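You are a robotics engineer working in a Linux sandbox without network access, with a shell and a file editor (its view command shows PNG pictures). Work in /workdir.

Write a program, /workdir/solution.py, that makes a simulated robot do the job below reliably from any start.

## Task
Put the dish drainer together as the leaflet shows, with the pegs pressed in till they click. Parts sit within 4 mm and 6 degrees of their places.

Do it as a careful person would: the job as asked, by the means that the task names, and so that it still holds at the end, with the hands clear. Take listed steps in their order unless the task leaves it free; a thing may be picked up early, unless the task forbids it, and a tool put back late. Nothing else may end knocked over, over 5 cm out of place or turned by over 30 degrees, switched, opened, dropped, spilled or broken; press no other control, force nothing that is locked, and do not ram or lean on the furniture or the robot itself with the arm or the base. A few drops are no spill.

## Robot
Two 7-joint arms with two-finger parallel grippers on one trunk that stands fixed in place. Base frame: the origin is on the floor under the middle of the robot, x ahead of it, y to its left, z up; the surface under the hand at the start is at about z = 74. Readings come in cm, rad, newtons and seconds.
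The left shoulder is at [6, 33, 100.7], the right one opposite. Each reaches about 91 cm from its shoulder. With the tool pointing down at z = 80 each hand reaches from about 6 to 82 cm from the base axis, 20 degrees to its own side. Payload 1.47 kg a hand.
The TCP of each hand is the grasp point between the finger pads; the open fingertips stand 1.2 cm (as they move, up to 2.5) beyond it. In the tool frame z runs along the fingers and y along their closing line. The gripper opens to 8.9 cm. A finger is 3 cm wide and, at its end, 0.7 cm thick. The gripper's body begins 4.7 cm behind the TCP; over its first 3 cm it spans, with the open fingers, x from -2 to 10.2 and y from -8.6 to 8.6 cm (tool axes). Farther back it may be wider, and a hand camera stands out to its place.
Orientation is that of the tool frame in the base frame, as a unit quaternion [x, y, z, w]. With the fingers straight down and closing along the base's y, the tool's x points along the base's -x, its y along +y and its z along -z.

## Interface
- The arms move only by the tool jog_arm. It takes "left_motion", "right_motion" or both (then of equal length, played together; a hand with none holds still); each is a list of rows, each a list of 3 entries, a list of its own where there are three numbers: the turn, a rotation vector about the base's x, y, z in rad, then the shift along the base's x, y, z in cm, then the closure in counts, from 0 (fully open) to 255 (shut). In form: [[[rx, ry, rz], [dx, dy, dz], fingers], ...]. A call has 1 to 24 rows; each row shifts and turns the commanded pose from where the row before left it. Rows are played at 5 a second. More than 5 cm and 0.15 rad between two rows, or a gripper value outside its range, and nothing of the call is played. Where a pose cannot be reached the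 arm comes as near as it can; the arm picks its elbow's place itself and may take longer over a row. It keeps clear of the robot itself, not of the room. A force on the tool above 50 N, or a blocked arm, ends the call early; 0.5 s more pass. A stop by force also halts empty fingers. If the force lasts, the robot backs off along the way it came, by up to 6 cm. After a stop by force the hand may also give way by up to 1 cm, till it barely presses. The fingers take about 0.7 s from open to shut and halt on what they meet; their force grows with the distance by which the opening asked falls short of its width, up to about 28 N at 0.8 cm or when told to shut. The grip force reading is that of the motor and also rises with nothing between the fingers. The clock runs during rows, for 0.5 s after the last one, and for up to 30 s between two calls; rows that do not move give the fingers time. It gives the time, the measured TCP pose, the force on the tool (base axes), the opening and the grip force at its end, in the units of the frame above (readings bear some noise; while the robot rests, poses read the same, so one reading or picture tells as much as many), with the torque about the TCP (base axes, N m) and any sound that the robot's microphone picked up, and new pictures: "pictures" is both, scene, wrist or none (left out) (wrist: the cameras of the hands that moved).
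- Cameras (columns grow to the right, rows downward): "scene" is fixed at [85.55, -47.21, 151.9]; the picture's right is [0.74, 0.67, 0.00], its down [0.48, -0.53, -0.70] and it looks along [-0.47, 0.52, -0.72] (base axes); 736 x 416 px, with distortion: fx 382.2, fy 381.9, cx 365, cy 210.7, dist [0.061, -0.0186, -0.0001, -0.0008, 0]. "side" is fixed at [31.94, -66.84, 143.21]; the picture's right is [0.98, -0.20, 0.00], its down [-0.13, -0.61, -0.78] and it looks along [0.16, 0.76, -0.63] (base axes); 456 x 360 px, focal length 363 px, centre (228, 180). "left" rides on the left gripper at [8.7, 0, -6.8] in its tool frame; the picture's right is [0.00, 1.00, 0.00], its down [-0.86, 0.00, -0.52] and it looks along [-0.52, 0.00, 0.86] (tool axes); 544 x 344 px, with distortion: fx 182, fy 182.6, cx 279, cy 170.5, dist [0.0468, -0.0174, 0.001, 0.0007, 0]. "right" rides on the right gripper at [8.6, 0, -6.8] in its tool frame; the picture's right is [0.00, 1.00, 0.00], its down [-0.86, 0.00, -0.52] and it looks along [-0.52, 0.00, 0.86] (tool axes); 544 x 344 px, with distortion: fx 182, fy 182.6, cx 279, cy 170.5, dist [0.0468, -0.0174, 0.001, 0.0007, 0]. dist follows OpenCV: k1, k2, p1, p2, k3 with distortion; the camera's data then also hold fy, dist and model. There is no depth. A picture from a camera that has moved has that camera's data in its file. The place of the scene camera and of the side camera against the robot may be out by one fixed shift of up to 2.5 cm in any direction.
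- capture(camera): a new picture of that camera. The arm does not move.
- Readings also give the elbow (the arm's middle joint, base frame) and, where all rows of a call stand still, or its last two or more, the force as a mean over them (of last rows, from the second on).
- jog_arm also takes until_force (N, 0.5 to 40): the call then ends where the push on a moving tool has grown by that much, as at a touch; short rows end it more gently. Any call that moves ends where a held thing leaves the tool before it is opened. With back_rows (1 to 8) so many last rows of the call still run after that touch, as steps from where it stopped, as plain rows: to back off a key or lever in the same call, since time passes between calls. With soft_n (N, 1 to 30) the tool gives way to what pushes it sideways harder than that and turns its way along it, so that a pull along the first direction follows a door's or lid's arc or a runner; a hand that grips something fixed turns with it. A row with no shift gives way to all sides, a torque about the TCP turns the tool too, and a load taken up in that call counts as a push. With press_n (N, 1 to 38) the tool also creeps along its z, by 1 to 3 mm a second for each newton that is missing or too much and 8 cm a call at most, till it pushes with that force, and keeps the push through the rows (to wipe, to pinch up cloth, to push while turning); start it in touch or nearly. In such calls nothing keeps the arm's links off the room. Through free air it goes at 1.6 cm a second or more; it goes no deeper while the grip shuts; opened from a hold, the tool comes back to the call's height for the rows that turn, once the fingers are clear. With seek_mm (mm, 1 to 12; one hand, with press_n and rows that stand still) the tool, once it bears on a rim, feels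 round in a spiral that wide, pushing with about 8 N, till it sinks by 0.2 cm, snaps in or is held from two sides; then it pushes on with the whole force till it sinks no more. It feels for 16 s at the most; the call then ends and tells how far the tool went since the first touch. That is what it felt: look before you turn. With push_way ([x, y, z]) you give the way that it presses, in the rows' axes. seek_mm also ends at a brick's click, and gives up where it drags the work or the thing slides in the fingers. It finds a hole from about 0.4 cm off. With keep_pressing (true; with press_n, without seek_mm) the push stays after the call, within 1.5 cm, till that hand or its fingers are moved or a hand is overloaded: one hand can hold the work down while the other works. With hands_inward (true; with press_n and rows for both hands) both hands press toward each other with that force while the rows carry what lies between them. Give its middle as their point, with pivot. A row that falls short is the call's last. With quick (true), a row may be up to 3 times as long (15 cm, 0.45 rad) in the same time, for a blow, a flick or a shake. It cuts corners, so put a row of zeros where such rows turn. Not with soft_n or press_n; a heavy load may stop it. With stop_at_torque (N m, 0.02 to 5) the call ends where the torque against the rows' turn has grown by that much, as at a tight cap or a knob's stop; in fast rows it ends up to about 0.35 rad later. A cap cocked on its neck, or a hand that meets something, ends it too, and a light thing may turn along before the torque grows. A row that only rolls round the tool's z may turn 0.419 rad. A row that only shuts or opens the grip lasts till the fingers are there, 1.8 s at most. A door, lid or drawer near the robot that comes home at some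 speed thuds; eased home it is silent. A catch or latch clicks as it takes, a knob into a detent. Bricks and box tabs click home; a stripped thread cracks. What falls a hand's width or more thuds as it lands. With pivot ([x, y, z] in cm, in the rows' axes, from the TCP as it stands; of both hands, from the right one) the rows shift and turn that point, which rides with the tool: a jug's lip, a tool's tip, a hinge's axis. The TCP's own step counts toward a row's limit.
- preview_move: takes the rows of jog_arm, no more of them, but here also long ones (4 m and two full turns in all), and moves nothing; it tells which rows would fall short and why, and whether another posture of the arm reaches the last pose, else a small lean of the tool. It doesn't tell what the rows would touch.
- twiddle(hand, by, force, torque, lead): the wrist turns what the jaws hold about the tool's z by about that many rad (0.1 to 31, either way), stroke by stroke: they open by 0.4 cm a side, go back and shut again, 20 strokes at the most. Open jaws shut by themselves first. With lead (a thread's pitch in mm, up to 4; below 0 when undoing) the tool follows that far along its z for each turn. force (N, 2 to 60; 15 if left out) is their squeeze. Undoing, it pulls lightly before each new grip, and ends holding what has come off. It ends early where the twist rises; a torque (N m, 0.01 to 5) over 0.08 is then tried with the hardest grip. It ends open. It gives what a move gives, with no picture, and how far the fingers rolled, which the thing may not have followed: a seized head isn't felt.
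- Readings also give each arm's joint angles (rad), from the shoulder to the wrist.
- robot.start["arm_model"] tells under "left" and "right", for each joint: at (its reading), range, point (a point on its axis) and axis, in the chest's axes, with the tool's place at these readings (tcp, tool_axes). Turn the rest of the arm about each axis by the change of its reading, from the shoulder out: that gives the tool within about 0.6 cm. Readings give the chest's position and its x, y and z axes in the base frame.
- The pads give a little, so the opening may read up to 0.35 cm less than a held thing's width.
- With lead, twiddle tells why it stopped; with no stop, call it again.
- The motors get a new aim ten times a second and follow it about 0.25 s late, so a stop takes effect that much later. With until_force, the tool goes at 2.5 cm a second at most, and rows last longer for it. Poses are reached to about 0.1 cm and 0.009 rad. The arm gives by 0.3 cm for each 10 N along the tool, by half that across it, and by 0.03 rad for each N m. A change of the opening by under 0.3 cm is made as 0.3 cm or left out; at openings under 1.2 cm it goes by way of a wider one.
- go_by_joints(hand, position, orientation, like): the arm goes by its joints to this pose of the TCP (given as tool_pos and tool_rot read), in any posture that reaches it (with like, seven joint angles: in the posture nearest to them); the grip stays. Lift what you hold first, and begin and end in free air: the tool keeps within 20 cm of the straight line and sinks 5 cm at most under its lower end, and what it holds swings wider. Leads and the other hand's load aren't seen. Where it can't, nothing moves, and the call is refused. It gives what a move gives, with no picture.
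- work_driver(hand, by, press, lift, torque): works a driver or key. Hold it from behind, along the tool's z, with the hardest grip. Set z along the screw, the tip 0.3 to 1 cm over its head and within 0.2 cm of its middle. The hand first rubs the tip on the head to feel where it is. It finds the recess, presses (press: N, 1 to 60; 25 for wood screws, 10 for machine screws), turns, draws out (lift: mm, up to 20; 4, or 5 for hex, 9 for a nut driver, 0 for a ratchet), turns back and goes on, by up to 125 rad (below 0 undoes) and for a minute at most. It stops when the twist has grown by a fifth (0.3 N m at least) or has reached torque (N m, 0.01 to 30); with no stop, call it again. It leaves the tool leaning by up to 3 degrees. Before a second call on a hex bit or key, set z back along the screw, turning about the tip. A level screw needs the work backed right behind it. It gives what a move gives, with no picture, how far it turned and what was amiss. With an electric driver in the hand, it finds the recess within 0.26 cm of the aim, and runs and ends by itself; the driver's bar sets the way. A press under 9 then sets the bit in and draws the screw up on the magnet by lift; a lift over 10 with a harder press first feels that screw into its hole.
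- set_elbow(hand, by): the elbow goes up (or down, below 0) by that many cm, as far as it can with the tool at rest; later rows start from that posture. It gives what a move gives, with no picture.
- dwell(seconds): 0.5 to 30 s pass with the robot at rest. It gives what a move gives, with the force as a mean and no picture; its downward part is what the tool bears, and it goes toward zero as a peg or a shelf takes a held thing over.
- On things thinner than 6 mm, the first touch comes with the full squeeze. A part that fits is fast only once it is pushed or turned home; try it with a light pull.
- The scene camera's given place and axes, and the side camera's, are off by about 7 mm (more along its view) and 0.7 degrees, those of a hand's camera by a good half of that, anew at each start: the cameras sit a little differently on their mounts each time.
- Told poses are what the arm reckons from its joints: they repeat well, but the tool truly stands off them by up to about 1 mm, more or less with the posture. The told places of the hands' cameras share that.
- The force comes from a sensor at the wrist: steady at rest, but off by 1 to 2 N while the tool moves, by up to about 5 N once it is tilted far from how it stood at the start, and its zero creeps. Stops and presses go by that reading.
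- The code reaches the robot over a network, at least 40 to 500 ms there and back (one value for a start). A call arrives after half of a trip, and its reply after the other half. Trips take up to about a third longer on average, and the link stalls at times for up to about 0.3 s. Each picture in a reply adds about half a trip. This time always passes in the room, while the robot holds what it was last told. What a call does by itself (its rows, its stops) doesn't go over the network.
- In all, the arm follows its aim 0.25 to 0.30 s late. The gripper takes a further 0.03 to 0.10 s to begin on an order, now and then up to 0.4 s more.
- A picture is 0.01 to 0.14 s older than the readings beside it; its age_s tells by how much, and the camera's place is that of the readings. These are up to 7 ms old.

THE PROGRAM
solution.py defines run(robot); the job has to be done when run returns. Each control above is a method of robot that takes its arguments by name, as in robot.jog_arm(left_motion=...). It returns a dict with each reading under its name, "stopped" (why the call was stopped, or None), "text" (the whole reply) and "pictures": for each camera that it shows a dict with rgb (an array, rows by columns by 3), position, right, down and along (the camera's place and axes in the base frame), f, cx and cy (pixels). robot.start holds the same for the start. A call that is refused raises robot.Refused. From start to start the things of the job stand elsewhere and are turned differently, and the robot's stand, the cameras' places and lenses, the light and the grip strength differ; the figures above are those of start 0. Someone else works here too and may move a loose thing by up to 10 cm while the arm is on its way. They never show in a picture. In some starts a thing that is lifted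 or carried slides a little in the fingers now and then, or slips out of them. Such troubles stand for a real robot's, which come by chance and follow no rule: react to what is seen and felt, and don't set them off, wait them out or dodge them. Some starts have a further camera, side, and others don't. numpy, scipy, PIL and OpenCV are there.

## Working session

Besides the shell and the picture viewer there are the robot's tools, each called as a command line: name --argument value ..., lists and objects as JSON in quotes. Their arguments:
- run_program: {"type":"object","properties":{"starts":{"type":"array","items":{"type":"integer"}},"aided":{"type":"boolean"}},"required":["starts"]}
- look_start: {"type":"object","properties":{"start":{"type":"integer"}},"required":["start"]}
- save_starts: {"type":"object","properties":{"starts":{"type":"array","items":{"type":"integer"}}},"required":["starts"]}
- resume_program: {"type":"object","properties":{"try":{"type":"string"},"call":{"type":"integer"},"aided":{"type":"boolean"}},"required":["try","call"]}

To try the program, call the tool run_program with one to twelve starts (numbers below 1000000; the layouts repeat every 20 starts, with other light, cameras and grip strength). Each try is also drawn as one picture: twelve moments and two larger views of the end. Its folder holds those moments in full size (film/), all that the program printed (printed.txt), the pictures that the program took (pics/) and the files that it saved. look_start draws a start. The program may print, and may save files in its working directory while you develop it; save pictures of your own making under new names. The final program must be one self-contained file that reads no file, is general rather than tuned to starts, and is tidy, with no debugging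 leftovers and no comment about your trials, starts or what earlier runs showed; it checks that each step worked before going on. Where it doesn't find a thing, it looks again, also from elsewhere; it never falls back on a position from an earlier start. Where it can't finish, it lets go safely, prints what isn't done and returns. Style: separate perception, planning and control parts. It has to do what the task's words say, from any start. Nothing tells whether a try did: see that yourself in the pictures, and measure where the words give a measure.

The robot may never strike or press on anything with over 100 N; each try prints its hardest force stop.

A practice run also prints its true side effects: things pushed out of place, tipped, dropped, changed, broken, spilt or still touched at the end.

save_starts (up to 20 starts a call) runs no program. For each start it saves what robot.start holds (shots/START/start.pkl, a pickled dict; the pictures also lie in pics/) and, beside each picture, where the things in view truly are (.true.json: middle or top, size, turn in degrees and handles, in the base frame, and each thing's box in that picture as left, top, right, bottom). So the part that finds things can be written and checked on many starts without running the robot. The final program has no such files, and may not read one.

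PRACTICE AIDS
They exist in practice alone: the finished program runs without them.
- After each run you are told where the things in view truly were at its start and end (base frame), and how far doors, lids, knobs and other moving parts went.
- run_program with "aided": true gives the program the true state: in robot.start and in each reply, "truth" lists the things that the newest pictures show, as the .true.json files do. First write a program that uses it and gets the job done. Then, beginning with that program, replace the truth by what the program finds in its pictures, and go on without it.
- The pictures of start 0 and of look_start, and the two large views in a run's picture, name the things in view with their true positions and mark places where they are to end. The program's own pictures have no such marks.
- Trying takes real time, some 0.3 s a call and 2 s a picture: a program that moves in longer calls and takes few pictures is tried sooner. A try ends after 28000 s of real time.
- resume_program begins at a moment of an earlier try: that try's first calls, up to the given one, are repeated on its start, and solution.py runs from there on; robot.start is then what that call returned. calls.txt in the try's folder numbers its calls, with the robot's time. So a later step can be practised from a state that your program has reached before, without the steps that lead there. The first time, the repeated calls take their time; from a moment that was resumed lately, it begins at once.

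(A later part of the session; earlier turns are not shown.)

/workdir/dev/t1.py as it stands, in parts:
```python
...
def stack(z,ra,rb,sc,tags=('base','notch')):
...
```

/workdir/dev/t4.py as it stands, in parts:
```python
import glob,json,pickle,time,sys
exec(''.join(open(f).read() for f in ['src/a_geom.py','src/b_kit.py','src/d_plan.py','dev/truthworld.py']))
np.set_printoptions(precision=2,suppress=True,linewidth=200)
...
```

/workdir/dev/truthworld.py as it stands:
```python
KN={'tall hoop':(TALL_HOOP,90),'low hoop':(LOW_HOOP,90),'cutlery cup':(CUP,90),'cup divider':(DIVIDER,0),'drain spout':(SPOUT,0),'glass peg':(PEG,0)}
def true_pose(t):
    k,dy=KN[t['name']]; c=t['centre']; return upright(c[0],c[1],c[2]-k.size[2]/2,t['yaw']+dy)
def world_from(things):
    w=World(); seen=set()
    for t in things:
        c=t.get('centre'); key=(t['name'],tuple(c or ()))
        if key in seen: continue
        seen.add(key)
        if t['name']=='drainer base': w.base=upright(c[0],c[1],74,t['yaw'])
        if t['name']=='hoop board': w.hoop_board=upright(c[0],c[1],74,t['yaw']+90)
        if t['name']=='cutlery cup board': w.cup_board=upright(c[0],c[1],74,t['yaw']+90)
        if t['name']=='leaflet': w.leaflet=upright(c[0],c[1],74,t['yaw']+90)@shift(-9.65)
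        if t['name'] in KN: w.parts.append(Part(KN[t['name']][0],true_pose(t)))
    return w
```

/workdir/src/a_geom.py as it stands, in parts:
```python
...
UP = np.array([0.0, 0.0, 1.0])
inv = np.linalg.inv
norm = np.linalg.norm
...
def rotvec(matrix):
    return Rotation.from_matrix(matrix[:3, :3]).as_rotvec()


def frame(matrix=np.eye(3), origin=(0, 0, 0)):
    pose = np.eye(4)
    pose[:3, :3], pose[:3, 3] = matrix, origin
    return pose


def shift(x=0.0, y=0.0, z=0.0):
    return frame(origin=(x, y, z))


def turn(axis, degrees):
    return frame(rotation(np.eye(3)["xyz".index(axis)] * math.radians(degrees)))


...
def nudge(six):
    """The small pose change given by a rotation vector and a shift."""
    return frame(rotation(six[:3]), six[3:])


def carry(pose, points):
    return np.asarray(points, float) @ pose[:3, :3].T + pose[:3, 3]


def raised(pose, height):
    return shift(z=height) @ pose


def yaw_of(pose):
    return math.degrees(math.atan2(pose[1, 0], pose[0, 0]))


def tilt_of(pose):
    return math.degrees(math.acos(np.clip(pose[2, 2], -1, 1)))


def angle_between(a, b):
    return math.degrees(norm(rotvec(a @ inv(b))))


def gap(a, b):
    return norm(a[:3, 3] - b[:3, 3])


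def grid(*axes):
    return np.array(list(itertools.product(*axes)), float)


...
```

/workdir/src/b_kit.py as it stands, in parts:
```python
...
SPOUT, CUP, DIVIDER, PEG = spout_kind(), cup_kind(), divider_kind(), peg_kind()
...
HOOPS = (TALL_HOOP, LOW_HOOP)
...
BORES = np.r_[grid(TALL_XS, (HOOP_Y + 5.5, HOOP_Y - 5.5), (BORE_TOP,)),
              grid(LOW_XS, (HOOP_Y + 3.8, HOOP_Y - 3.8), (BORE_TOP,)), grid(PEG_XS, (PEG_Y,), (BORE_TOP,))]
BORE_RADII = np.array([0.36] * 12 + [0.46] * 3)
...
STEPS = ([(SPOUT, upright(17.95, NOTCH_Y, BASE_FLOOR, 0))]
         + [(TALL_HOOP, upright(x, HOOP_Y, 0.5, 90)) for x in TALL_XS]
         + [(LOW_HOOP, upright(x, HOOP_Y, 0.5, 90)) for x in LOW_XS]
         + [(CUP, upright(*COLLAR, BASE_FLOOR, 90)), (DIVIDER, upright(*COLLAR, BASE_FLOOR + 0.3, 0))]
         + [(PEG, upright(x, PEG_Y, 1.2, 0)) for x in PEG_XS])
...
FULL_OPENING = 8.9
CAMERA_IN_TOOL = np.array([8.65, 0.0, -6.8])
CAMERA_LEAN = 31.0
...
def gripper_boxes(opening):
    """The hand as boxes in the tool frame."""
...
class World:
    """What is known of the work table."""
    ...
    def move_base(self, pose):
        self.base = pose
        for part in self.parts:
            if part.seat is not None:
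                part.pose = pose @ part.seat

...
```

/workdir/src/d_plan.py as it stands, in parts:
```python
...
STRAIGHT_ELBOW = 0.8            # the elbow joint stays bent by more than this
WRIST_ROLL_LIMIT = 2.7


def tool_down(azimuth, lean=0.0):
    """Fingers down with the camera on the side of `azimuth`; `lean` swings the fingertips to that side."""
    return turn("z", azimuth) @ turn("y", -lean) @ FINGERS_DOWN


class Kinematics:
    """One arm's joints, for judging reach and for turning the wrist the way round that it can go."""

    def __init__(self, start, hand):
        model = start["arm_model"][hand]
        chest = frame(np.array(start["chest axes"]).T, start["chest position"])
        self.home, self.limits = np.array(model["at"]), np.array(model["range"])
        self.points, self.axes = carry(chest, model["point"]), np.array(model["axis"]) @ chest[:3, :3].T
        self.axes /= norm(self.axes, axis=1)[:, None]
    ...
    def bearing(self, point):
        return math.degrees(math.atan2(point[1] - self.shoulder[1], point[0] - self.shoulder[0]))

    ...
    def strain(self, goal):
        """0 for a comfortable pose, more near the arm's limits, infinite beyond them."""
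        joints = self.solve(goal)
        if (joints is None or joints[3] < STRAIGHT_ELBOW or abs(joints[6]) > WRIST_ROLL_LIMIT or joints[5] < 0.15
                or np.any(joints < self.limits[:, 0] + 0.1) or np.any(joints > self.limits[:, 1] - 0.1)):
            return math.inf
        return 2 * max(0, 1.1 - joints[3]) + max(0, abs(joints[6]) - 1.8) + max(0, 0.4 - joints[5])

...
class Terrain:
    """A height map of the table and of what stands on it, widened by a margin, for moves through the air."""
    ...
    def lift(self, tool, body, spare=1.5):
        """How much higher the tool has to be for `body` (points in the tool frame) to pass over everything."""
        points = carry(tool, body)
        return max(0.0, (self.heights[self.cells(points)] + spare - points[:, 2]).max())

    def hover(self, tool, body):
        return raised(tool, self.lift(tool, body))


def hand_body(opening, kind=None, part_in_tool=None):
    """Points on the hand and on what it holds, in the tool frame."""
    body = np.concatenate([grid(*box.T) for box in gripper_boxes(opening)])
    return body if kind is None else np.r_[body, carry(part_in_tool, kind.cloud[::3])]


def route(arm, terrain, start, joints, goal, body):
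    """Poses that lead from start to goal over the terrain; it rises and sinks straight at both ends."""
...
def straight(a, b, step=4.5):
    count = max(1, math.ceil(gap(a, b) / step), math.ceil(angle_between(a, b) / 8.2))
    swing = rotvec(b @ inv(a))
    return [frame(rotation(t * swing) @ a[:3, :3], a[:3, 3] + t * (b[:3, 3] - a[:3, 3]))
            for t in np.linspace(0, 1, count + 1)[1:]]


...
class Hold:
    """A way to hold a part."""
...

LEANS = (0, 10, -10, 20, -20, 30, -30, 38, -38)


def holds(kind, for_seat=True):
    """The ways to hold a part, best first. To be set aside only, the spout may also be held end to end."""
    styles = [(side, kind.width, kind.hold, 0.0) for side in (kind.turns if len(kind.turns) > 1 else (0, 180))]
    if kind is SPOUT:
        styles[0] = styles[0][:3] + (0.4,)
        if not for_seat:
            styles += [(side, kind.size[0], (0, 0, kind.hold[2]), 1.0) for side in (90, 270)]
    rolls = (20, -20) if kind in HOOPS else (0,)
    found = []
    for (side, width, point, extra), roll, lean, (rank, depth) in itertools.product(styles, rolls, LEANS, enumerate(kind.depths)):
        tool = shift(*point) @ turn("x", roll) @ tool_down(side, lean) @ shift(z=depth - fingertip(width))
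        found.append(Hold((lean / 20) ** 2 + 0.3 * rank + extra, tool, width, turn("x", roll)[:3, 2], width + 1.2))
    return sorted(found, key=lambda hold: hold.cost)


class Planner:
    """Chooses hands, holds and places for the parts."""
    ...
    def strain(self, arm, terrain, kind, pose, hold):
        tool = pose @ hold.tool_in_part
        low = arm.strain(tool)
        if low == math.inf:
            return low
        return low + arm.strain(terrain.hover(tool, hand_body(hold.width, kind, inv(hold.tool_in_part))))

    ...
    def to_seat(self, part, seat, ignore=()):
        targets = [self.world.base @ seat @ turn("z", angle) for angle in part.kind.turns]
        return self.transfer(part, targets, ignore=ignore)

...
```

View /tmp/a.png

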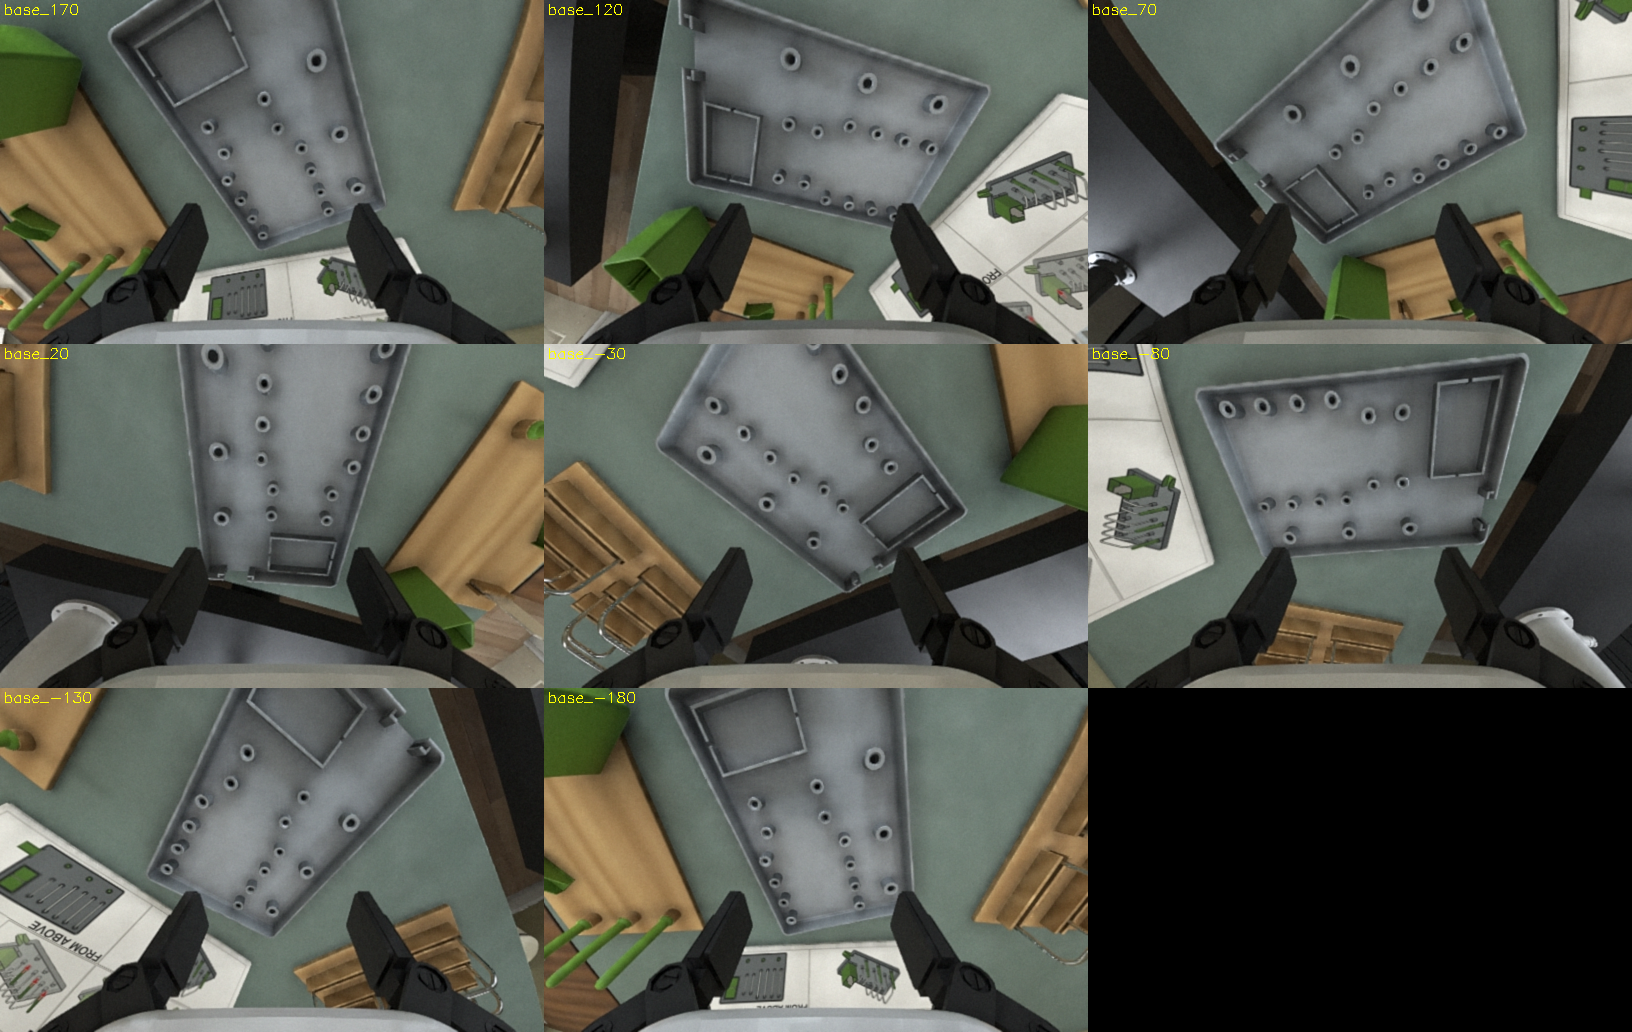

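```bash
cd /workdir; df -h . | tail -1
python3 - <<'E'
import re
s=open('src/d_plan.py').read()
s=s.replace("""    rolls = (20, -20) if kind in HOOPS else (0,)
""","""    rolls = HOOP_ROLLS if kind in HOOPS else {0: 0.0}
""").replace("""Hold((lean / 20) ** 2 + 0.3 * rank + extra,""","""Hold((lean / 20) ** 2 + 0.3 * rank + extra + rolls[roll],""")
s=s.replace("""LEANS = (0, 10, -10, 20, -20, 30, -30, 38, -38)
""","""LEANS = (0, 10, -10, 20, -20, 30, -30, 38, -38)
HOOP_ROLLS = {20: 0.0, -20: 0.0, 30: 0.6, -30: 0.6, 10: 0.6, -10: 0.6, 0: 1.2}    # a rolled hoop shows its legs to the camera
""")
s+='''
    def viewpoints(self, arm, target, distance, count, slant=20, body=None):
        """Up to `count` reachable tool poses from which the camera sees the target from well spread sides."""
        terrain, found = Terrain(self.world), []
        body = hand_body(FULL_OPENING) if body is None else body
        for side in range(-135, 136, 15):
            for off in (slant, slant - 15, slant + 15, slant - 30, slant - 45):
                for extra in (0, 4, 8):
                    tool = looking_at(target, distance + extra, arm.bearing(target) + side, off)
                    if terrain.lift(tool, body) == 0:
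                        break
                if terrain.lift(tool, body) == 0 and arm.strain(tool) < 0.8:
                    found.append(tool)
                    break
        picks = sorted(set(np.rint(np.linspace(0, len(found) - 1, count)).astype(int))) if found else []
        return [found[k] for k in picks]
'''
s=s.replace('''class Kinematics:''','''def looking_at(target, distance, azimuth, off):
    """The tool pose whose camera sees the target above the fingers, from `off` degrees off the vertical."""
    camera = np.asarray(target, float) + distance * (turn("z", azimuth) @ turn("y", off))[:3, 2]
    tool = tool_down(azimuth, CAMERA_LEAN - VIEW_AIM - off)
    return shift(*(camera - tool[:3, :3] @ CAMERA_IN_TOOL)) @ tool


class Kinematics:''')
s=s.replace("WRIST_ROLL_LIMIT = 2.7\n","WRIST_ROLL_LIMIT = 2.7\nVIEW_AIM = 13.0                 # what is looked at lies this many degrees above the picture's middle\n")
open('src/d_plan.py','w').write(s)
E
cat > src/c_perception.py <<'E'
# ====================================================================================== perception

class View:
    """A picture from a hand's camera, with the pose that it was taken from."""

    def __init__(self, picture, tool, opening, mount):
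        axes = np.c_[picture["right"], picture["down"], picture["along"]]
        self.told = frame(Rotation.from_matrix(axes).as_matrix(), picture["position"])
        self.camera = self.told @ mount
        self.focal = np.array([picture["f"], picture.get("fy", picture["f"])])
        self.centre = np.array([picture["cx"], picture["cy"]])
        self.distortion = picture.get("dist", (0, 0, 0, 0, 0))
        self.rgb = cv2.GaussianBlur(picture["rgb"].astype(np.float32), (0, 0), 0.6)
        self.grey = np.log(self.rgb.mean(axis=2) + 8)
        self.tool, self.opening = tool, opening
        self.free = self.beside_hand()

    @property
    def eye(self):
        return self.camera[:3, 3]

    def project(self, points, camera=None):
        local = carry(inv(self.camera if camera is None else camera), points)
        x, y = np.moveaxis(local[..., :2] / np.maximum(local[..., 2:], 0.3), -1, 0)
        k1, k2, p1, p2, k3 = self.distortion
        r = np.minimum(x * x + y * y, 3.6)
        gain = 1 + r * (k1 + r * (k2 + r * k3))
        bent = np.stack([x * gain + 2 * p1 * x * y + p2 * (r + 2 * x * x), y * gain + p1 * (r + 2 * y * y) + 2 * p2 * x * y], -1)
        return bent * self.focal + self.centre

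    def beside_hand(self):
        """1 where the picture doesn't show the camera's own hand."""
        free = np.ones(self.grey.shape, np.uint8)
        for box in gripper_boxes(self.opening)[:17]:
            corners = self.project(carry(self.tool, grid(*box.T)))
            cv2.fillConvexPoly(free, cv2.convexHull(np.clip(corners, -3000, 3000).astype(np.int32)), 0)
        return cv2.erode(free, np.ones((5, 5), np.uint8), borderType=cv2.BORDER_CONSTANT, borderValue=0)

    @staticmethod
    def sample(image, pixels):
        return ndimage.map_coordinates(image, np.moveaxis(pixels, -1, 0)[::-1], order=1, mode="nearest", output=np.float32)

    def shows(self, points, cloud=None, margin=0.5):
        """Which points lie in the picture, hidden neither by the hand nor by a cloud of surface points."""
        seen = self.sample(self.free, self.project(points)) > 0.99
        if cloud is not None and len(cloud) and seen.any():
            rays, others = points[seen] - self.eye, cloud - self.eye
            lengths = norm(rays, axis=1)[:, None]
            along = (rays / lengths) @ others.T
            across = (others ** 2).sum(axis=1) - along ** 2
            seen[seen] = ~((across < margin ** 2) & (along > 0) & (along < lengths - 0.3)).any(axis=1)
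        return seen


def peak(values):
    """Where a row of values has its maximum, between the samples."""
    k = int(np.clip(np.argmax(values), 1, len(values) - 2))
    before, at, after = values[k - 1:k + 2]
    return k + float(np.clip(0.5 * (before - after) / min(before - 2 * at + after, -1e-9), -1, 1))


# ---------------------------------------------------------------------------------------- the base

def find_bores(view, base, bores, reach, cloud=None):
    """The dark bores of the sockets near where `base` puts them: their numbers and their pixels."""
    step, found, pixels = 0.06, [], []
    for k in bores[view.shows(carry(base, BORES[bores]), cloud, 0.9)]:
        inner, outer = round(1.9 * BORE_RADII[k] / step), round((1.9 * BORE_RADII[k] + reach) / step)
        offsets = np.moveaxis(np.mgrid[-outer:outer + 1, -outer:outer + 1, 0:1][..., 0], 0, -1) * step
        patch = view.sample(view.grey, view.project(carry(base, BORES[k] + offsets)))
        radius = norm(offsets, axis=2)[outer - inner:outer + inner + 1, outer - inner:outer + inner + 1]
        bright = np.clip((radius - BORE_RADII[k]) / 0.25 + 0.5, 0, 1)
        disc = radius <= inner * step
        template = ((bright - bright[disc].mean()) * disc / disc.sum()).astype(np.float32)
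        match = cv2.matchTemplate(patch, template, cv2.TM_CCORR)
        i, j = np.unravel_index(match.argmax(), match.shape)
        window = patch[i:i + 2 * inner + 1, j:j + 2 * inner + 1][disc]
        inside = 0 < min(i, j) and max(i, j) < len(match) - 1
        if inside and match[i, j] > 0.02 and np.corrcoef(window, bright[disc])[0, 1] > 0.7:
            place = BORES[k] + (np.array([peak(match[:, j]), peak(match[i]), 0]) - (outer - inner, outer - inner, 0)) * step
            found.append(k)
            pixels.append(view.project(carry(base, place)))
    return np.array(found, int), np.reshape(pixels, (-1, 2))


def calibrate(views, base):
    """How the camera sits on its hand and where the base is, from views of its bores; None if they don't agree."""
    state, everything = np.zeros(12), np.arange(len(BORES))
    spread = np.array([0.008] * 3 + [0.4] * 3 + [0.002, 0.002, 0.1, 2.0, 2.0, 0.3])
    for reach in (1.0, 0.6, 0.35):
        for view in views:
            view.camera = view.told @ nudge(state[:6])
        sightings = [find_bores(view, base @ nudge(state[6:]), everything, reach) for view in views]

        def misfit(x):
            return np.concatenate([(view.project(carry(base @ nudge(x[6:]), BORES[found]), view.told @ nudge(x[:6])) - pixels).ravel()
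                                   for view, (found, pixels) in zip(views, sightings)] + [0.7 * x / spread])

        result = least_squares(misfit, state, loss="soft_l1", f_scale=0.5, x_scale=spread)
        state = result.x
    errors = abs(result.fun[:-len(state)])
    print('calib', len(errors) // 2, np.median(errors), state)
    if len(errors) < 60 or np.median(errors) > 0.6:
        return None
    for view in views:
        view.camera = view.told @ nudge(state[:6])
    return nudge(state[:6]), base @ nudge(state[6:])


def measure_base(views, base, bores, cloud):
    spread = np.array([0.002, 0.002, 0.02, 0.5, 0.5, 0.1])
    state = np.zeros(6)
    for reach in (0.9, 0.35):
        sightings = [find_bores(view, base @ nudge(state), bores, reach, cloud) for view in views]

        def misfit(x):
            return np.concatenate([(view.project(carry(base @ nudge(x), BORES[found])) - pixels).ravel()
                                   for view, (found, pixels) in zip(views, sightings)] + [0.3 * x / spread])
        result = least_squares(misfit, state, loss="soft_l1", f_scale=0.4, x_scale=spread)
        state = result.x
    print('  base', [len(f) for f, _ in sightings], np.median(abs(result.fun)).round(2), state)
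    return base @ nudge(state)

E
cat > src/e_control.py <<'E'
# ========================================================================================= control

ROWS_PER_CALL = 24
SHUT = 255


class Link:
    """The robot and its latest readings."""

    def __init__(self, robot):
        self.robot, self.readings = robot, robot.start

    def call(self, control, **arguments):
        self.readings = getattr(self.robot, control)(**arguments)
        return self.readings["stopped"]


class Arm(Kinematics):
    """One arm with its gripper and its camera."""

    def __init__(self, link, hand):
        super().__init__(link.robot.start, hand)
        self.link, self.hand = link, hand
        self.mount = np.eye(4)          # the camera's true pose in the frame of its told pose
        self.closure = 0
        self.side = math.copysign(1, self.shoulder[1])

    def reading(self, name):
        return np.array(self.link.readings[f"{self.hand}_{name}"], float)

    @property
    def pose(self):
        return frame(Rotation.from_quat(self.reading("tool_rot")).as_matrix(), self.reading("tool_pos"))

    @property
    def joints(self):
        return self.reading("joint angles")

    @property
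    def opening(self):
        return float(self.reading("opening"))

    def jog(self, steps, **options):
        """Plays (turn, shift) steps. Returns why they were stopped, or None."""
        rows = [[np.asarray(swing, float).tolist(), np.asarray(step, float).tolist(), self.closure] for swing, step in steps]
        for first in range(0, len(rows), ROWS_PER_CALL):
            stopped = self.link.call("jog_arm", **{f"{self.hand}_motion": rows[first:first + ROWS_PER_CALL]}, **options)
            if stopped:
                return stopped
        return None

    def follow(self, poses, **options):
        return self.jog([(rotvec(b @ inv(a)), b[:3, 3] - a[:3, 3]) for a, b in zip([self.pose] + poses, poses)], **options)

    def slide(self, vector, step=4.5, **options):
        """Shifts the tool without turning it."""
        count = max(1, math.ceil(norm(vector) / step))
        return self.jog([(np.zeros(3), np.asarray(vector) / count)] * count, **options)

    def wait(self, rows=1, **options):
        return self.jog([(np.zeros(3), np.zeros(3))] * rows, **options)

    def travel(self, goal, terrain, body):
        """Goes to the goal over the terrain. True if it got there."""
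        for _ in range(3):
            if abs(self.joints[2]) > 0.5 and terrain.lift(self.pose, body) == 0:
                self.link.call("set_elbow", hand=self.hand, by=30)
            self.follow(route(self, terrain, self.pose, self.joints, goal, body) + [goal])
            if gap(self.pose, goal) < 0.4 and angle_between(self.pose, goal) < 1.5:
                return True
        return False

    def settle(self, goal, point=(0, 0, 0), tolerance=0.035):
        """Brings a point of the tool frame exactly over where it is at the goal."""
        for _ in range(3):
            if angle_between(self.pose, goal) < 0.45 and gap(self.pose, goal) < 1.0:
                break
            self.follow(straight(self.pose, goal, 2.0))
        for _ in range(6):
            error = carry(goal, point) - carry(self.pose, point)
            if norm(error[:2]) < tolerance:
                break
            self.slide(error + (0.15 * UP if norm(error) < 0.13 else 0))
        return norm((carry(goal, point) - carry(self.pose, point))[:2])

    def open_to(self, opening):
        self.closure = int(np.clip(round(SHUT * (1 - opening / FULL_OPENING)), 0, SHUT))
        self.wait()

    def look(self):
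        picture = self.link.robot.capture(camera=self.hand)["pictures"][self.hand]
        return View(picture, self.pose, self.opening, self.mount)

E
cat > dev/mech.py <<'E'
import pickle
np.set_printoptions(precision=3,suppress=True,linewidth=200)
SHOTS=[]; TRUTH={}
def shot(arm,tag,**extra):
    r=arm.link.robot.capture(camera=arm.hand); p=r['pictures'][arm.hand]
    q={k:v for k,v in p.items() if k!='rgb'}; q['png']=cv2.imencode('.png',p['rgb'])[1].tobytes()
    SHOTS.append(dict(tag=tag,hand=arm.hand,pic=q,truth=r.get('truth'),tool=arm.pose,opening=arm.opening,mount=arm.mount,**extra))
    v=View(p,arm.pose,arm.opening,arm.mount); v.truth=r.get('truth') or []; return v
def true_of(view,part,near=None):
    near=part.pose if near is None else near
    c=[t for t in view.truth if t['name'] in KN and KN[t['name']][0] is part.kind]
    mid=carry(near,(0,0,part.kind.size[2]/2))
    return min(c,key=lambda t:norm(np.array(t['centre'])-mid)) if c else None
def brief(t,pose,kind):
    if t is None: return 'unseen'
    d=np.array(t['centre'])-carry(pose,(0,0,kind.size[2]/2))
    return f"d={(d@pose[:3,:3]).round(2)} dyaw={(t['yaw']+KN[t['name']][1]-yaw_of(pose)+90)%180-90:.1f} tilt={t.get('tilt')}"
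def run(robot):
    try: mech(robot)
    finally: pickle.dump(SHOTS,open('shots.pkl','wb'))
def mech(robot):
    link=Link(robot); arms={h:Arm(link,h) for h in('left','right')}
    things=list(robot.start['truth']); empty=Terrain(World(table=100.0)); B=hand_body(8.9)
    def park(a,T): print(' park',a.hand,a.travel(shift(24,52*a.side,108)@tool_down(45*a.side),T,B))
    for a in arms.values(): park(a,empty)
    for a in arms.values():
        for tgt,az,off in (((50,33*a.side,74),0,-10),((58,3*a.side,74),0,-20),((48,20*a.side,74),-90*a.side,-5)):
            ok=a.travel(looking_at(tgt,46,az,off),empty,B); v=shot(a,'over'); things=v.truth+things; print('over',ok,a.pose[:3,3],a.joints)
        park(a,empty)
    w=world_from(things); P=Planner(w,arms); print(len(w.parts))
    for a,board in ((arms['left'],w.hoop_board),(arms['right'],w.cup_board)):
        vs=[]
        for g in P.viewpoints(a,w.base[:3,3]+(0,0,2),23,6):
            ok=a.travel(g,Terrain(w),B); vs.append(shot(a,'calib')); print(' calib view',ok,180-tilt_of(g),a.joints)
        a.mount,w.base=calibrate(vs,w.base); print(a.hand,w.base[:3,3],yaw_of(w.base))
        for g in P.viewpoints(a,board[:3,3]+(0,0,4),30,4):
            ok=a.travel(g,Terrain(w),B); shot(a,'board')
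        park(a,Terrain(w))
    bores=list(range(15)); last=None
    for n,(kind,seat) in enumerate(STEPS):
        c=[p for p in w.parts if p.kind is kind and p.seat is None]
        plans=[(P.to_seat(p,seat),p) for p in c]; plans=[x for x in plans if x[0]]
        if not plans: print('NO PLAN',kind.name); continue
        g,part=min(plans,key=lambda x:x[0].cost); a=arms[g.hand]; h=g.hold; tag=f'{n}{kind.name[:3]}'
        print('==',tag,g.hand,f'{g.cost:.1f} lean {180-tilt_of(h.tool_in_part):.0f}','t',link.readings['time'])
        if last and last is not a: park(last,Terrain(w))
        last=a; seat=inv(w.base)@g.target
        for vp in P.viewpoints(a,carry(part.pose,(0,0,kind.size[2]/2)),18,3,30)[:3 if kind in(SPOUT,CUP,DIVIDER) else 0]:
            a.travel(vp,Terrain(w),B); shot(a,tag+'_see')
        a.open_to(g.opening); tool=part.pose@h.tool_in_part; way=part.pose[:3,:3]@h.way
        pre=shift(*(way*5))@tool; T=Terrain(w)
        a.travel(T.hover(pre,hand_body(g.opening)),T,hand_body(g.opening)); v=shot(a,tag+'_pre'); t=true_of(v,part); print(' before',brief(t,part.pose,kind))
        if t and norm(np.array(t['centre'])-carry(part.pose,(0,0,kind.size[2]/2)))>0.3:
            print(' MOVED'); tool=true_pose(t)@inv(part.pose)@tool; part.pose=true_pose(t); pre=shift(*(way*5))@tool; a.travel(T.hover(pre,hand_body(g.opening)),T,hand_body(g.opening))
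        a.settle(pre); print(' down',a.slide(tool[:3,3]-a.pose[:3,3],1.0,until_force=6)); a.settle(tool,tolerance=0.06)
        a.open_to(0); held=inv(a.pose)@part.pose; held[1,3]-=carry(held,kind.hold)[1]
        print(' grip',a.opening,a.reading('gripper_force'),a.reading('contact_force'))
        print(' lift',a.slide(UP*3.5,0.7)); v=shot(a,tag+'_lift',held=held); print('  ',brief(true_of(v,part,a.pose@held),a.pose@held,kind),a.opening)
        T=Terrain(w,[part]); body=hand_body(h.width,kind,held)
        goal=raised(w.base@seat@inv(held),kind.entry+1.0)
        print(' carry',a.travel(T.hover(goal,body),T,body)); v=shot(a,tag+'_hover',held=held); print('  ',brief(true_of(v,part,a.pose@held),a.pose@held,kind),a.opening)
        if a.opening<0.1: print('LOST'); w.parts.remove(part); a.open_to(8.9); continue
        def cloud(): return np.concatenate([carry(p.pose,p.kind.cloud) for p in w.parts if p.seat is not None]+[carry(a.pose@held,kind.cloud)])
        w.move_base(measure_base([v],w.base,np.array(bores),cloud()))
        goal=raised(w.base@seat@inv(held),kind.entry+1.0); a.settle(goal,held[:3,3],0.1); v=shot(a,tag+'_near',held=held)
        w.move_base(measure_base([v],w.base,np.array(bores),cloud()))
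        home=w.base@seat@inv(held); print(' settle',a.settle(raised(home,kind.entry+0.8),held[:3,3]).round(3),a.reading('contact_force'))
        def state(s): print('  ',s,(inv(w.base@seat)@a.pose@held)[:3,3],a.reading('contact_force'),a.reading('wrist_torque'),[l for l in link.readings['text'].split('\n') if 'sound' in l or 'click' in l or 'seek' in l or 'felt' in l])
        high=lambda:(a.pose@held)[2,3]-(w.base@seat)[2,3]
        if kind is DIVIDER: state(('d',bool(a.slide(-UP*2.5,0.25,until_force=3))))
        state(('d',bool(a.slide(-UP*(high()+0.6),0.25 if kind is not DIVIDER else 0.4,until_force=3))))
        if high()>0.3: state(('d2',bool(a.slide(-UP*(high()+0.6),0.15,until_force=6))))
        if high()>0.6 and kind is not PEG:
            shot(a,tag+'_stuck',held=held); state(('seek',a.wait(2,press_n=9,seek_mm=5,push_way=[0,0,-1]))); print(link.readings['text'][:300])
        if kind is PEG:
            state(('press',a.wait(10,press_n=30,push_way=[0,0,-1]))); print([k for k in link.readings if 'left' not in k and 'right' not in k]); print(link.readings['text'][-400:])
        v=shot(a,tag+'_in',held=held); print('   in',brief(true_of(v,part,w.base@seat),w.base@seat,kind))
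        a.open_to(h.release); a.slide((w.base@seat)[:3,:3]@h.way*5,1.0)
        part.seat=seat; w.move_base(w.base)
        bores=[k for k in bores if not(kind in HOOPS+(PEG,) and abs(BORES[k][0]-seat[0,3])<0.1 and (kind is PEG)==(k>=12))]
        v=shot(a,tag+'_out'); print('   out',brief(true_of(v,part),part.pose,kind),[(t['centre'],t['yaw']) for t in v.truth if t['name']=='drainer base'])
        a.open_to(8.9) if a.travel(Terrain(w).hover(a.pose,B),Terrain(w),hand_body(h.release)) else None
    for vp in P.viewpoints(last,w.base[:3,3]+(0,0,4),30,3): last.travel(vp,Terrain(w),B); shot(last,'end')
    park(last,Terrain(w))
E
cat src/a_geom.py src/b_kit.py src/c_perception.py src/d_plan.py src/e_control.py dev/truthworld.py dev/mech.py > solution.py; python3 -c "import solution"; python3 dev/t4.py 1 6
```

```text
/dev/vda        252G  1.5G   80G   2% /
1 spo:r10/3.9 tal:l20/0.0 tal:l20/0.0 tal:l20/0.0 tal:l20/0.0 low:l10/1.2 low:l0/1.2 cup:r20/1.8 divider:NONE peg:r0/0.0 peg:r0/0.0 peg:r0/0.0 3.4
6 spo:r10/1.3 tal:l20/0.0 tal:l20/0.0 tal:l20/0.0 tal:l20/0.0 low:l10/1.1 low:l0/1.2 cup:r0/0.0 div:r0/0.7 peg:r0/0.0 peg:r0/0.0 peg:r0/0.0 3.5
```

run_program --starts '[0]' --aided true

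```text
start 0: the program ran to its end; ended at 711 s after 443 calls; force stops 0; side effects: none; picture: runs/006_start0/film.png
truly, at the start (base frame, cm): drainer base middle [45.8, 7.8, 75.6], turned -165.0 degrees; tall hoop middle [57.4, 53.1, 79.8], turned -96.0 degrees; tall hoop middle [55.9, 38.2, 79.8], turned -96.0 degrees; tall hoop middle [41.6, 47.2, 79.8], turned -96.0 degrees; tall hoop middle [40.8, 39.7, 79.8], turned -96.0 degrees; low hoop middle [56.7, 45.6, 78.1], turned -96.0 degrees; low hoop middle [42.3, 54.7, 78.1], turned -96.0 degrees; cutlery cup middle [35.3, -16.4, 79.6], turned 44.0 degrees; cup divider middle [40.5, -30.7, 80.5], turned -87.0 degrees; drain spout middle [53.1, -31.5, 76.0], turned 34.0 degrees; glass peg middle [60.8, -16.2, 80.8], turned 93.0 degrees; glass peg middle [61.1, -22.7, 80.8], turned 93.0 degrees; glass peg middle [61.5, -29.2, 80.8], turned 93.0 degrees; cutlery cup board middle [50.2, -24.7, 75.7], turned -87.0 degrees; leaflet middle [78.6, 6.0, 87.3], turned -87.0 degrees; hoop board middle [49.1, 46.4, 75.6], turned -96.0 degrees
truly, at the end (base frame, cm): drainer base middle [46.1, 7.6, 75.6], turned -165.0 degrees; tall hoop middle [60.2, 8.1, 79.8], turned -165.0 degrees; tall hoop middle [56.5, 7.1, 79.8], turned -165.0 degrees; tall hoop middle [53.0, 6.2, 79.8], turned -166.0 degrees; tall hoop middle [49.5, 5.3, 79.8], turned -166.0 degrees; low hoop middle [46.0, 4.5, 78.1], turned -166.0 degrees; low hoop middle [42.5, 3.5, 78.1], turned -165.0 degrees; cutlery cup middle [36.3, 0.6, 79.6], turned -165.0 degrees; cup divider middle [36.2, 0.5, 80.9], turned 14.0 degrees; drain spout middle [27.4, 8.4, 75.9], turned -165.0 degrees; glass peg middle [55.5, 17.6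, 81.0], turned 14.0 degrees; glass peg middle [47.2, 15.5, 81.0], turned -46.0 degrees; glass peg middle [39.0, 13.4, 81.0], turned -46.0 degrees; hoop board middle [49.1, 46.4, 75.6], turned -96.0 degrees; pepperoni pizza slice middle [51.5, -55.0, 76.0], turned -87.0 degrees
 tilt=4
   out d=[0.16 0.19 0.21] dyaw=-0.3 tilt=2 [([46.1, 7.5, 75.6], -165.0)]
== 10peg right 0.0 lean 0 t 610.0
 before d=[0. 0. 0.] dyaw=0.0 tilt=0
 down None
 grip 1.22 28.1 [-0.8  0.   0.7]
 lift None
   d=[ 0.03 -0.08 -0.02] dyaw=0.1 tilt=0 1.22
 carry True
   d=[0.04 0.01 0.01] dyaw=-0.4 tilt=0 1.22
  base [1] 0.0 [-0.    -0.    -0.     0.04  -0.064  0.002]
  base [1] 0.0 [ 0.     0.     0.    -0.004  0.01  -0.   ]
 settle 0.013 [-0.9  0.   0.6]
   ('d', True) [ 0.005 -0.     1.235] [-0.4  0.1  1.2] [ 0.05 -0.12  0.  ] []
   ('d2', True) [-0.014  0.112  0.745] [-0.2  0.4  0.6] [ 0.06 -0.14  0.  ] []
   ('press', None) [-0.041  0.341 -0.665] [-5.1 -5.3 25. ] [-0.37  0.29  0.  ] []
['stopped', 'text', 'time', 'chest position', 'chest axes', 'heard', 'truth', 'pictures']
.7, -3.71, 19.93]
right_wrist_torque: [-0.37, 0.29, 0.0]
right_opening: 1.29
right_gripper_force: 28.0
right_joint angles: [0.771, 0.693, 0.138, 1.389, -0.108, 1.07, 1.723]
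right_elbow: [21.8, -16.6, 119.9]
right joints allow a turn about the tool's z of: [1.571, -5.236]
chest position: [-0.04, -0.01, 100.69]
chest axes: [[1.0, 0.0, 0.0005], [0.0, 1.0, 0.0002], [-0.0005, -0.0002, 1.0]]
heard: snap
   in d=[-0.07  0.2   0.22] dyaw=-0.3 tilt=2
   out d=[-0.07  0.2   0.22] dyaw=-0.3 tilt=1 [([46.1, 7.6, 75.6], -165.0)]
== 11peg right 0.0 lean 0 t 647.8
 before d=[0. 0. 0.] dyaw=0.0 tilt=0
 down None
 grip 1.22 27.9 [-0.8  0.   0.9]
 lift None
   d=[-0.03  0.02 -0.03] dyaw=0.0 tilt=0 1.22
 carry True
   d=[-0.01  0.01  0.02] dyaw=-0.5 tilt=0 1.22
  base [0] 0.0 [0. 0. 0. 0. 0. 0.]
  base [0] 0.0 [0. 0. 0. 0. 0. 0.]
 settle 0.119 [-0.9  0.   0.3]
   ('d', True) [0.102 0.092 1.23 ] [-0.4  0.2  1. ] [ 0.03 -0.11  0.  ] []
   ('d2', True) [0.132 0.143 0.75 ] [-0.4  0.7  0. ] [ 0.05 -0.19  0.  ] []
   ('press', None) [-0.102  0.323 -0.629] [-5.1 -5.3 24.8] [-0.36  0.31 -0.01] []
['stopped', 'text', 'time', 'chest position', 'chest axes', 'heard', 'truth', 'pictures']
 -4.33, 20.58]
right_wrist_torque: [-0.36, 0.31, -0.01]
right_opening: 1.29
right_gripper_force: 27.4
right_joint angles: [0.703, 0.476, 0.288, 1.765, -0.162, 0.925, 1.85]
right_elbow: [18.7, -20.29, 124.4]
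right joints allow a turn about the tool's z of: [1.396, -5.411]
chest position: [-0.04, -0.01, 100.69]
chest axes: [[1.0, 0.0, 0.0004], [0.0, 1.0, 0.0002], [-0.0004, -0.0002, 1.0]]
heard: snap
   in d=[-0.05  0.23  0.24] dyaw=-0.3 tilt=2
   out d=[0.02 0.16 0.24] dyaw=-0.3 tilt=1 [([46.1, 7.6, 75.6], -165.0)]
 park right True
```

```bash
cd /workdir; grep -v "^right_\|^chest\|^left_\|calib view\|^\['stopped\|carry True\|down None\|lift None" runs/006_start0/printed.txt | cut -c1-170 | head -150
```

```text
 park left True
 park right True
over True [ 37.61  32.91 109.21] [-0.429 -1.018  0.269  2.58   0.377  1.1   -0.325]
over True [ 39.58   3.04 106.53] [-0.428 -1.019  1.044  2.347  0.635  0.866  0.319]
over True [ 48.13  29.38 110.13] [ 0.974 -0.339 -0.927  1.902  0.127  1.422 -1.515]
 park left True
over True [ 37.58 -32.88 109.15] [-0.232 -0.988  0.152  2.594  0.208  1.051 -0.169]
over True [ 39.62  -3.05 106.45] [-0.284 -0.845  0.984  2.374  0.389  0.764  0.492]
over True [ 47.94 -29.32 110.22] [ 0.515 -0.234 -0.565  1.909  0.278  1.443 -1.642]
 park right True
12
calib 84 0.15346297289406863 [-0.004  0.002  0.001  0.145  0.186  0.031  0.002  0.002 -0.007  0.063  0.263 -0.013]
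left [45.807  7.529 73.987] -165.37799802313828
 park left True
calib 85 0.1768376056116523 [ 0.003  0.002  0.002 -0.475  0.077 -0.842 -0.     0.     0.002  0.007 -0.165 -0.205]
right [45.76   7.687 73.781] -165.26926555563986
 park right True
== 0spo right 1.7 lean 0 t 150.0
 before d=[0. 0. 0.] dyaw=0.0 tilt=0
 grip 3.4 27.7 [-0.4  0.1  0.3]
   d=[ 0.01 -0.04 -0.04] dyaw=0.0 tilt=0 3.4
   d=[-0.04 -0.03 -0.04] dyaw=0.1 tilt=0 3.4
  base [0] 0.0 [0. 0. 0. 0. 0. 0.]
  base [0] 0.0 [0. 0. 0. 0. 0. 0.]
 settle 0.024 [-0.3  0.4  0.2]
   ('d', True) [ 0.044 -0.047  3.084] [-0.3  0.2  0.4] [-0.03 -0.06  0.  ] []
   ('d2', True) [-0.019 -0.095  3.065] [-0.5  0.4  0.8] [-0.05 -0.08  0.  ] []
   ('seek', None) [-0.388  0.304  0.643] [-6.1  5.7  7.1] [-0.11 -0.18  0.07] []
time: 217.6
   in d=[-0.35  0.24  0.66] dyaw=0.3 tilt=2
   out d=[-0.38  0.15  0.66] dyaw=0.3 tilt=4 [([46.1, 7.5, 75.6], -165.0)]
== 1tal left 0.0 lean 20 t 224.6
 park right True
 before d=[0. 0. 0.] dyaw=0.0 tilt=0
 grip 0.54 26.4 [ 0.  -0.8 -1. ]
   d=[ 0.14 -0.06  0.03] dyaw=0.0 tilt=1 0.54
   d=[ 0.05 -0.13 -0.03] dyaw=0.2 tilt=0 0.54
  base [13] 0.11 [ 0.001  0.001 -0.006 -0.248  0.381  0.214]
  base [12] 0.06 [ 0.    -0.001 -0.     0.017 -0.007 -0.031]
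 settle 0.028 [-1.2 -0.4 -1. ]
   ('d', True) [0.033 0.082 2.21 ] [-1.2 -0.2 -0.3] [ 0.03 -0.24 -0.04] []
   ('d2', True) [-0.069  0.019  1.92 ] [-1.7  0.2 -1.2] [ 0.08 -0.24 -0.04] []
   ('seek', None) [-0.199  0.777  0.201] [-1.1 -2.6  7.3] [ 0.13 -0.21 -0.19] []
time: 272.4
   in d=[-0.29  0.3   0.4 ] dyaw=0.6 tilt=3
   out d=[-0.19  0.27  0.4 ] dyaw=0.6 tilt=3 [([46.1, 7.6, 75.6], -165.0)]
== 2tal left 0.0 lean 20 t 278.1
 before d=[0. 0. 0.] dyaw=0.0 tilt=0
 grip 0.54 27.0 [ 0.1 -0.7 -0.8]
   d=[-0.02 -0.03 -0.03] dyaw=0.1 tilt=1 0.54
   d=[ 0.04 -0.13 -0.06] dyaw=-0.3 tilt=1 0.54
  base [13] 0.12 [ 0.001  0.    -0.002 -0.052  0.042  0.056]
  base [10] 0.07 [ 0.    -0.     0.001  0.015 -0.05  -0.035]
 settle 0.026 [-1.3 -0.7 -1.1]
   ('d', True) [-0.078  0.092  0.413] [-1.2  0.3  0. ] [ 0.07 -0.22 -0.01] []
   ('d2', True) [-0.052  0.039  0.403] [-1.9  1.   0.7] [ 0.05 -0.2   0.  ] []
   in d=[-0.13  0.    0.38] dyaw=0.6 tilt=1
   out d=[-0.13  0.    0.38] dyaw=0.6 tilt=0 [([46.1, 7.6, 75.6], -165.0)]
== 3tal left 0.0 lean 20 t 308.7
 before d=[0. 0. 0.] dyaw=0.0 tilt=0
 grip 0.54 27.1 [ 0.2 -0.6 -0.4]
   d=[ 0.02 -0.    0.08] dyaw=0.1 tilt=0 0.54
   d=[-0.08  0.01 -0.06] dyaw=-0.3 tilt=0 0.54
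  base [10] 0.1 [ 0.001  0.     0.    -0.012  0.073  0.017]
  base [8] 0.12 [-0.     0.    -0.002  0.043 -0.069 -0.053]
 settle 0.058 [-1.5 -0.7 -0.9]
   ('d', True) [-0.041  0.031  0.471] [-1.3 -0.3 -0.1] [ 0.08 -0.26  0.  ] []
   ('d2', True) [-0.039  0.063  0.471] [-1.   0.5 -0.1] [ 0.1  -0.27  0.02] []
   in d=[-0.14  0.02  0.42] dyaw=0.7 tilt=1
   out d=[-0.11  0.12  0.42] dyaw=0.7 tilt=0 [([46.1, 7.6, 75.6], -165.0)]
== 4tal left 0.0 lean 20 t 344.8
 before d=[0. 0. 0.] dyaw=0.0 tilt=0
 grip 0.54 26.5 [ 0.5 -0.8 -0.8]
   d=[-0.02  0.07  0.02] dyaw=0.0 tilt=0 0.54
   d=[-0.06 -0.01 -0.06] dyaw=-0.1 tilt=1 0.54
  base [8] 0.09 [ 0.     0.    -0.002 -0.042  0.062  0.003]
  base [5] 0.06 [ 0.    -0.     0.004  0.056 -0.052 -0.009]
 settle 0.013 [-0.9 -0.6 -1. ]
   ('d', True) [-0.04   0.024  0.495] [-0.9 -0.1 -0.3] [ 0.08 -0.22  0.02] []
   ('d2', True) [-0.038  0.034  0.485] [-1.1 -0.3 -0.2] [ 0.07 -0.2  -0.01] []
   in d=[-0.13  0.02  0.43] dyaw=-0.4 tilt=1
   out d=[-0.1   0.12  0.43] dyaw=-0.4 tilt=0 [([46.1, 7.6, 75.6], -165.0)]
== 5low left 0.0 lean 20 t 372.6
 before d=[0. 0. 0.] dyaw=0.0 tilt=0
 grip 0.54 26.4 [ 0.3 -1.  -0.7]
   d=[-0.02 -0.01  0.  ] dyaw=0.0 tilt=0 0.54
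   d=[ 0.03  0.01 -0.05] dyaw=0.4 tilt=0 0.54
  base [5] 0.03 [ 0.     0.    -0.004 -0.057  0.048 -0.009]
  base [3] 0.02 [-0.    -0.     0.001  0.033 -0.002  0.068]
 settle 0.033 [-1.2 -0.4 -0.6]
   ('d', True) [-0.105  0.037  1.907] [-0.8  1.3 -0.1] [ 0.09 -0.18  0.  ] []
   ('d2', True) [-0.066  0.068  1.927] [-0.8  1.6  0.6] [ 0.15 -0.17  0.02] []
   ('seek', 'stopped in row 2 (left hand): it sank and bears again, or is held from two sides; the commanded pose is now the measured one') [-0.13   0.247  0.368] [-1.8 -
time: 400.2
   in d=[-0.25  0.11  0.38] dyaw=-0.3 tilt=1
   out d=[-0.25  0.11  0.38] dyaw=-0.3 tilt=0 [([46.1, 7.6, 75.6], -165.0)]
== 6low left 0.0 lean 20 t 406.0
 before d=[0. 0. 0.] dyaw=0.0 tilt=0
 grip 0.54 26.6 [ 0.6 -1.  -0.9]
   d=[ 0.08 -0.08 -0.05] dyaw=0.0 tilt=1 0.54
   d=[ 0.11 -0.05 -0.04] dyaw=-0.3 tilt=1 0.54
  base [3] 0.02 [ 0.     0.     0.    -0.023  0.045 -0.021]
  base [0] 0.0 [0. 0. 0. 0. 0. 0.]
 settle 0.028 [-1.1 -0.5 -0.8]
   ('d', True) [-0.122  0.079  2.08 ] [-1.2 -0.3  0. ] [ 0.17 -0.17  0.01] []
   ('d2', True) [-0.127  0.059  2.01 ] [-1.5  1.2  0.9] [ 0.15 -0.17  0.  ] []
   ('seek', 'stopped in row 2 (left hand): it sank and bears again, or is held from two sides; the commanded pose is now the measured one') [-0.077  0.166  0.434] [-1.8 -
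time: 436.6
   in d=[-0.19  0.05  0.41] dyaw=0.7 tilt=1
   out d=[-0.19  0.05  0.41] dyaw=0.7 tilt=0 [([46.1, 7.5, 75.6], -165.0)]
== 7cup right 0.0 lean 0 t 441.9
 park left True
 before d=[0. 0. 0.] dyaw=0.0 tilt=0
 grip 5.61 28.0 [-1.   0.2  3.3]
   d=[-0.11 -0.04  0.05] dyaw=0.1 tilt=0 5.61
   d=[-0.03 -0.01  0.02] dyaw=-0.3 tilt=0 5.61
  base [3] 0.04 [ 0.    -0.     0.003  0.018 -0.076 -0.078]
  base [2] 0.0 [ 0.    -0.     0.    -0.003  0.011 -0.001]
 settle 0.048 [-0.6  0.  -0.2]
   ('d', True) [-0.086  0.103  0.592] [-0.5  0.   0.6] [ 0.05 -0.08 -0.01] []
   ('d2', True) [-0.088  0.093  0.592] [-0.4  0.1  1. ] [ 0.07 -0.05 -0.01] []
   in d=[-0.07  0.03  0.64] dyaw=0.5 tilt=0
   out d=[-0.07  0.02  0.54] dyaw=0.5 tilt=0 [([46.1, 7.5, 75.6], -165.0)]
== 8div right 0.7 lean 0 t 498.2
 before d=[0. 0. 0.] dyaw=0.0 tilt=0
 grip 0.27 25.0 [-0.8  0.   0.8]
   d=[-0.01  0.03  0.05] dyaw=0.0 tilt=0 0.27
   d=[ 0.03 -0.01  0.03] dyaw=-0.0 tilt=1 0.27
  base [2] 0.03 [ 0.    -0.    -0.006  0.071 -0.014 -0.016]
  base [2] 0.03 [-0.     0.     0.004 -0.082  0.027  0.022]
 settle 0.032 [-0.8  0.   0.6]
   ('d', False) [ 0.044 -0.055  7.597] [-0.8 -0.2  0.5] [ 0.04 -0.11  0.  ] []
   ('d', True) [ 0.012 -0.011  0.707] [-0.4  0.3  1.3] [ 0.01 -0.1   0.  ] []
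   ('d2', True) [0.033 0.052 0.697] [-0.8 -0.3  1.5] [-0.02 -0.05  0.  ] []
   ('seek', None) [-0.176 -0.039  0.687] [ 1.6  0.9 10.3] [ 0.01 -0.13  0.07] []
time: 565.9
   in d=[-0.19  0.01  0.69] dyaw=-0.3 tilt=1
   out d=[-0.1  -0.02  0.69] dyaw=-0.3 tilt=0 [([46.1, 7.5, 75.6], -165.0)]
== 9peg right 0.2 lean 10 t 573.0
 before d=[0. 0. 0.] dyaw=0.0 tilt=0
 grip 1.22 28.0 [-0.9 -0.3  0.9]
   d=[-0.09 -0.02 -0.  ] dyaw=0.0 tilt=0 1.22
   d=[-0.   -0.07 -0.01] dyaw=-0.4 tilt=1 1.22
  base [0] 0.0 [0. 0. 0. 0. 0. 0.]
  base [0] 0.0 [0. 0. 0. 0. 0. 0.]
 settle 0.012 [-1.2  0.   1. ]
   ('d', True) [-0.014  0.028  1.43 ] [-1.2 -0.1  0.7] [ 0.01 -0.16 -0.01] []
   ('d2', True) [0.026 0.043 0.78 ] [-1.   0.4  1.2] [ 0.07 -0.2   0.  ] []
   ('press', None) [ 0.819  0.275 -0.541] [-2.4 -2.6 24.2] [-0.15 -0.27  0.  ] []
-2.21, 18.95]
```

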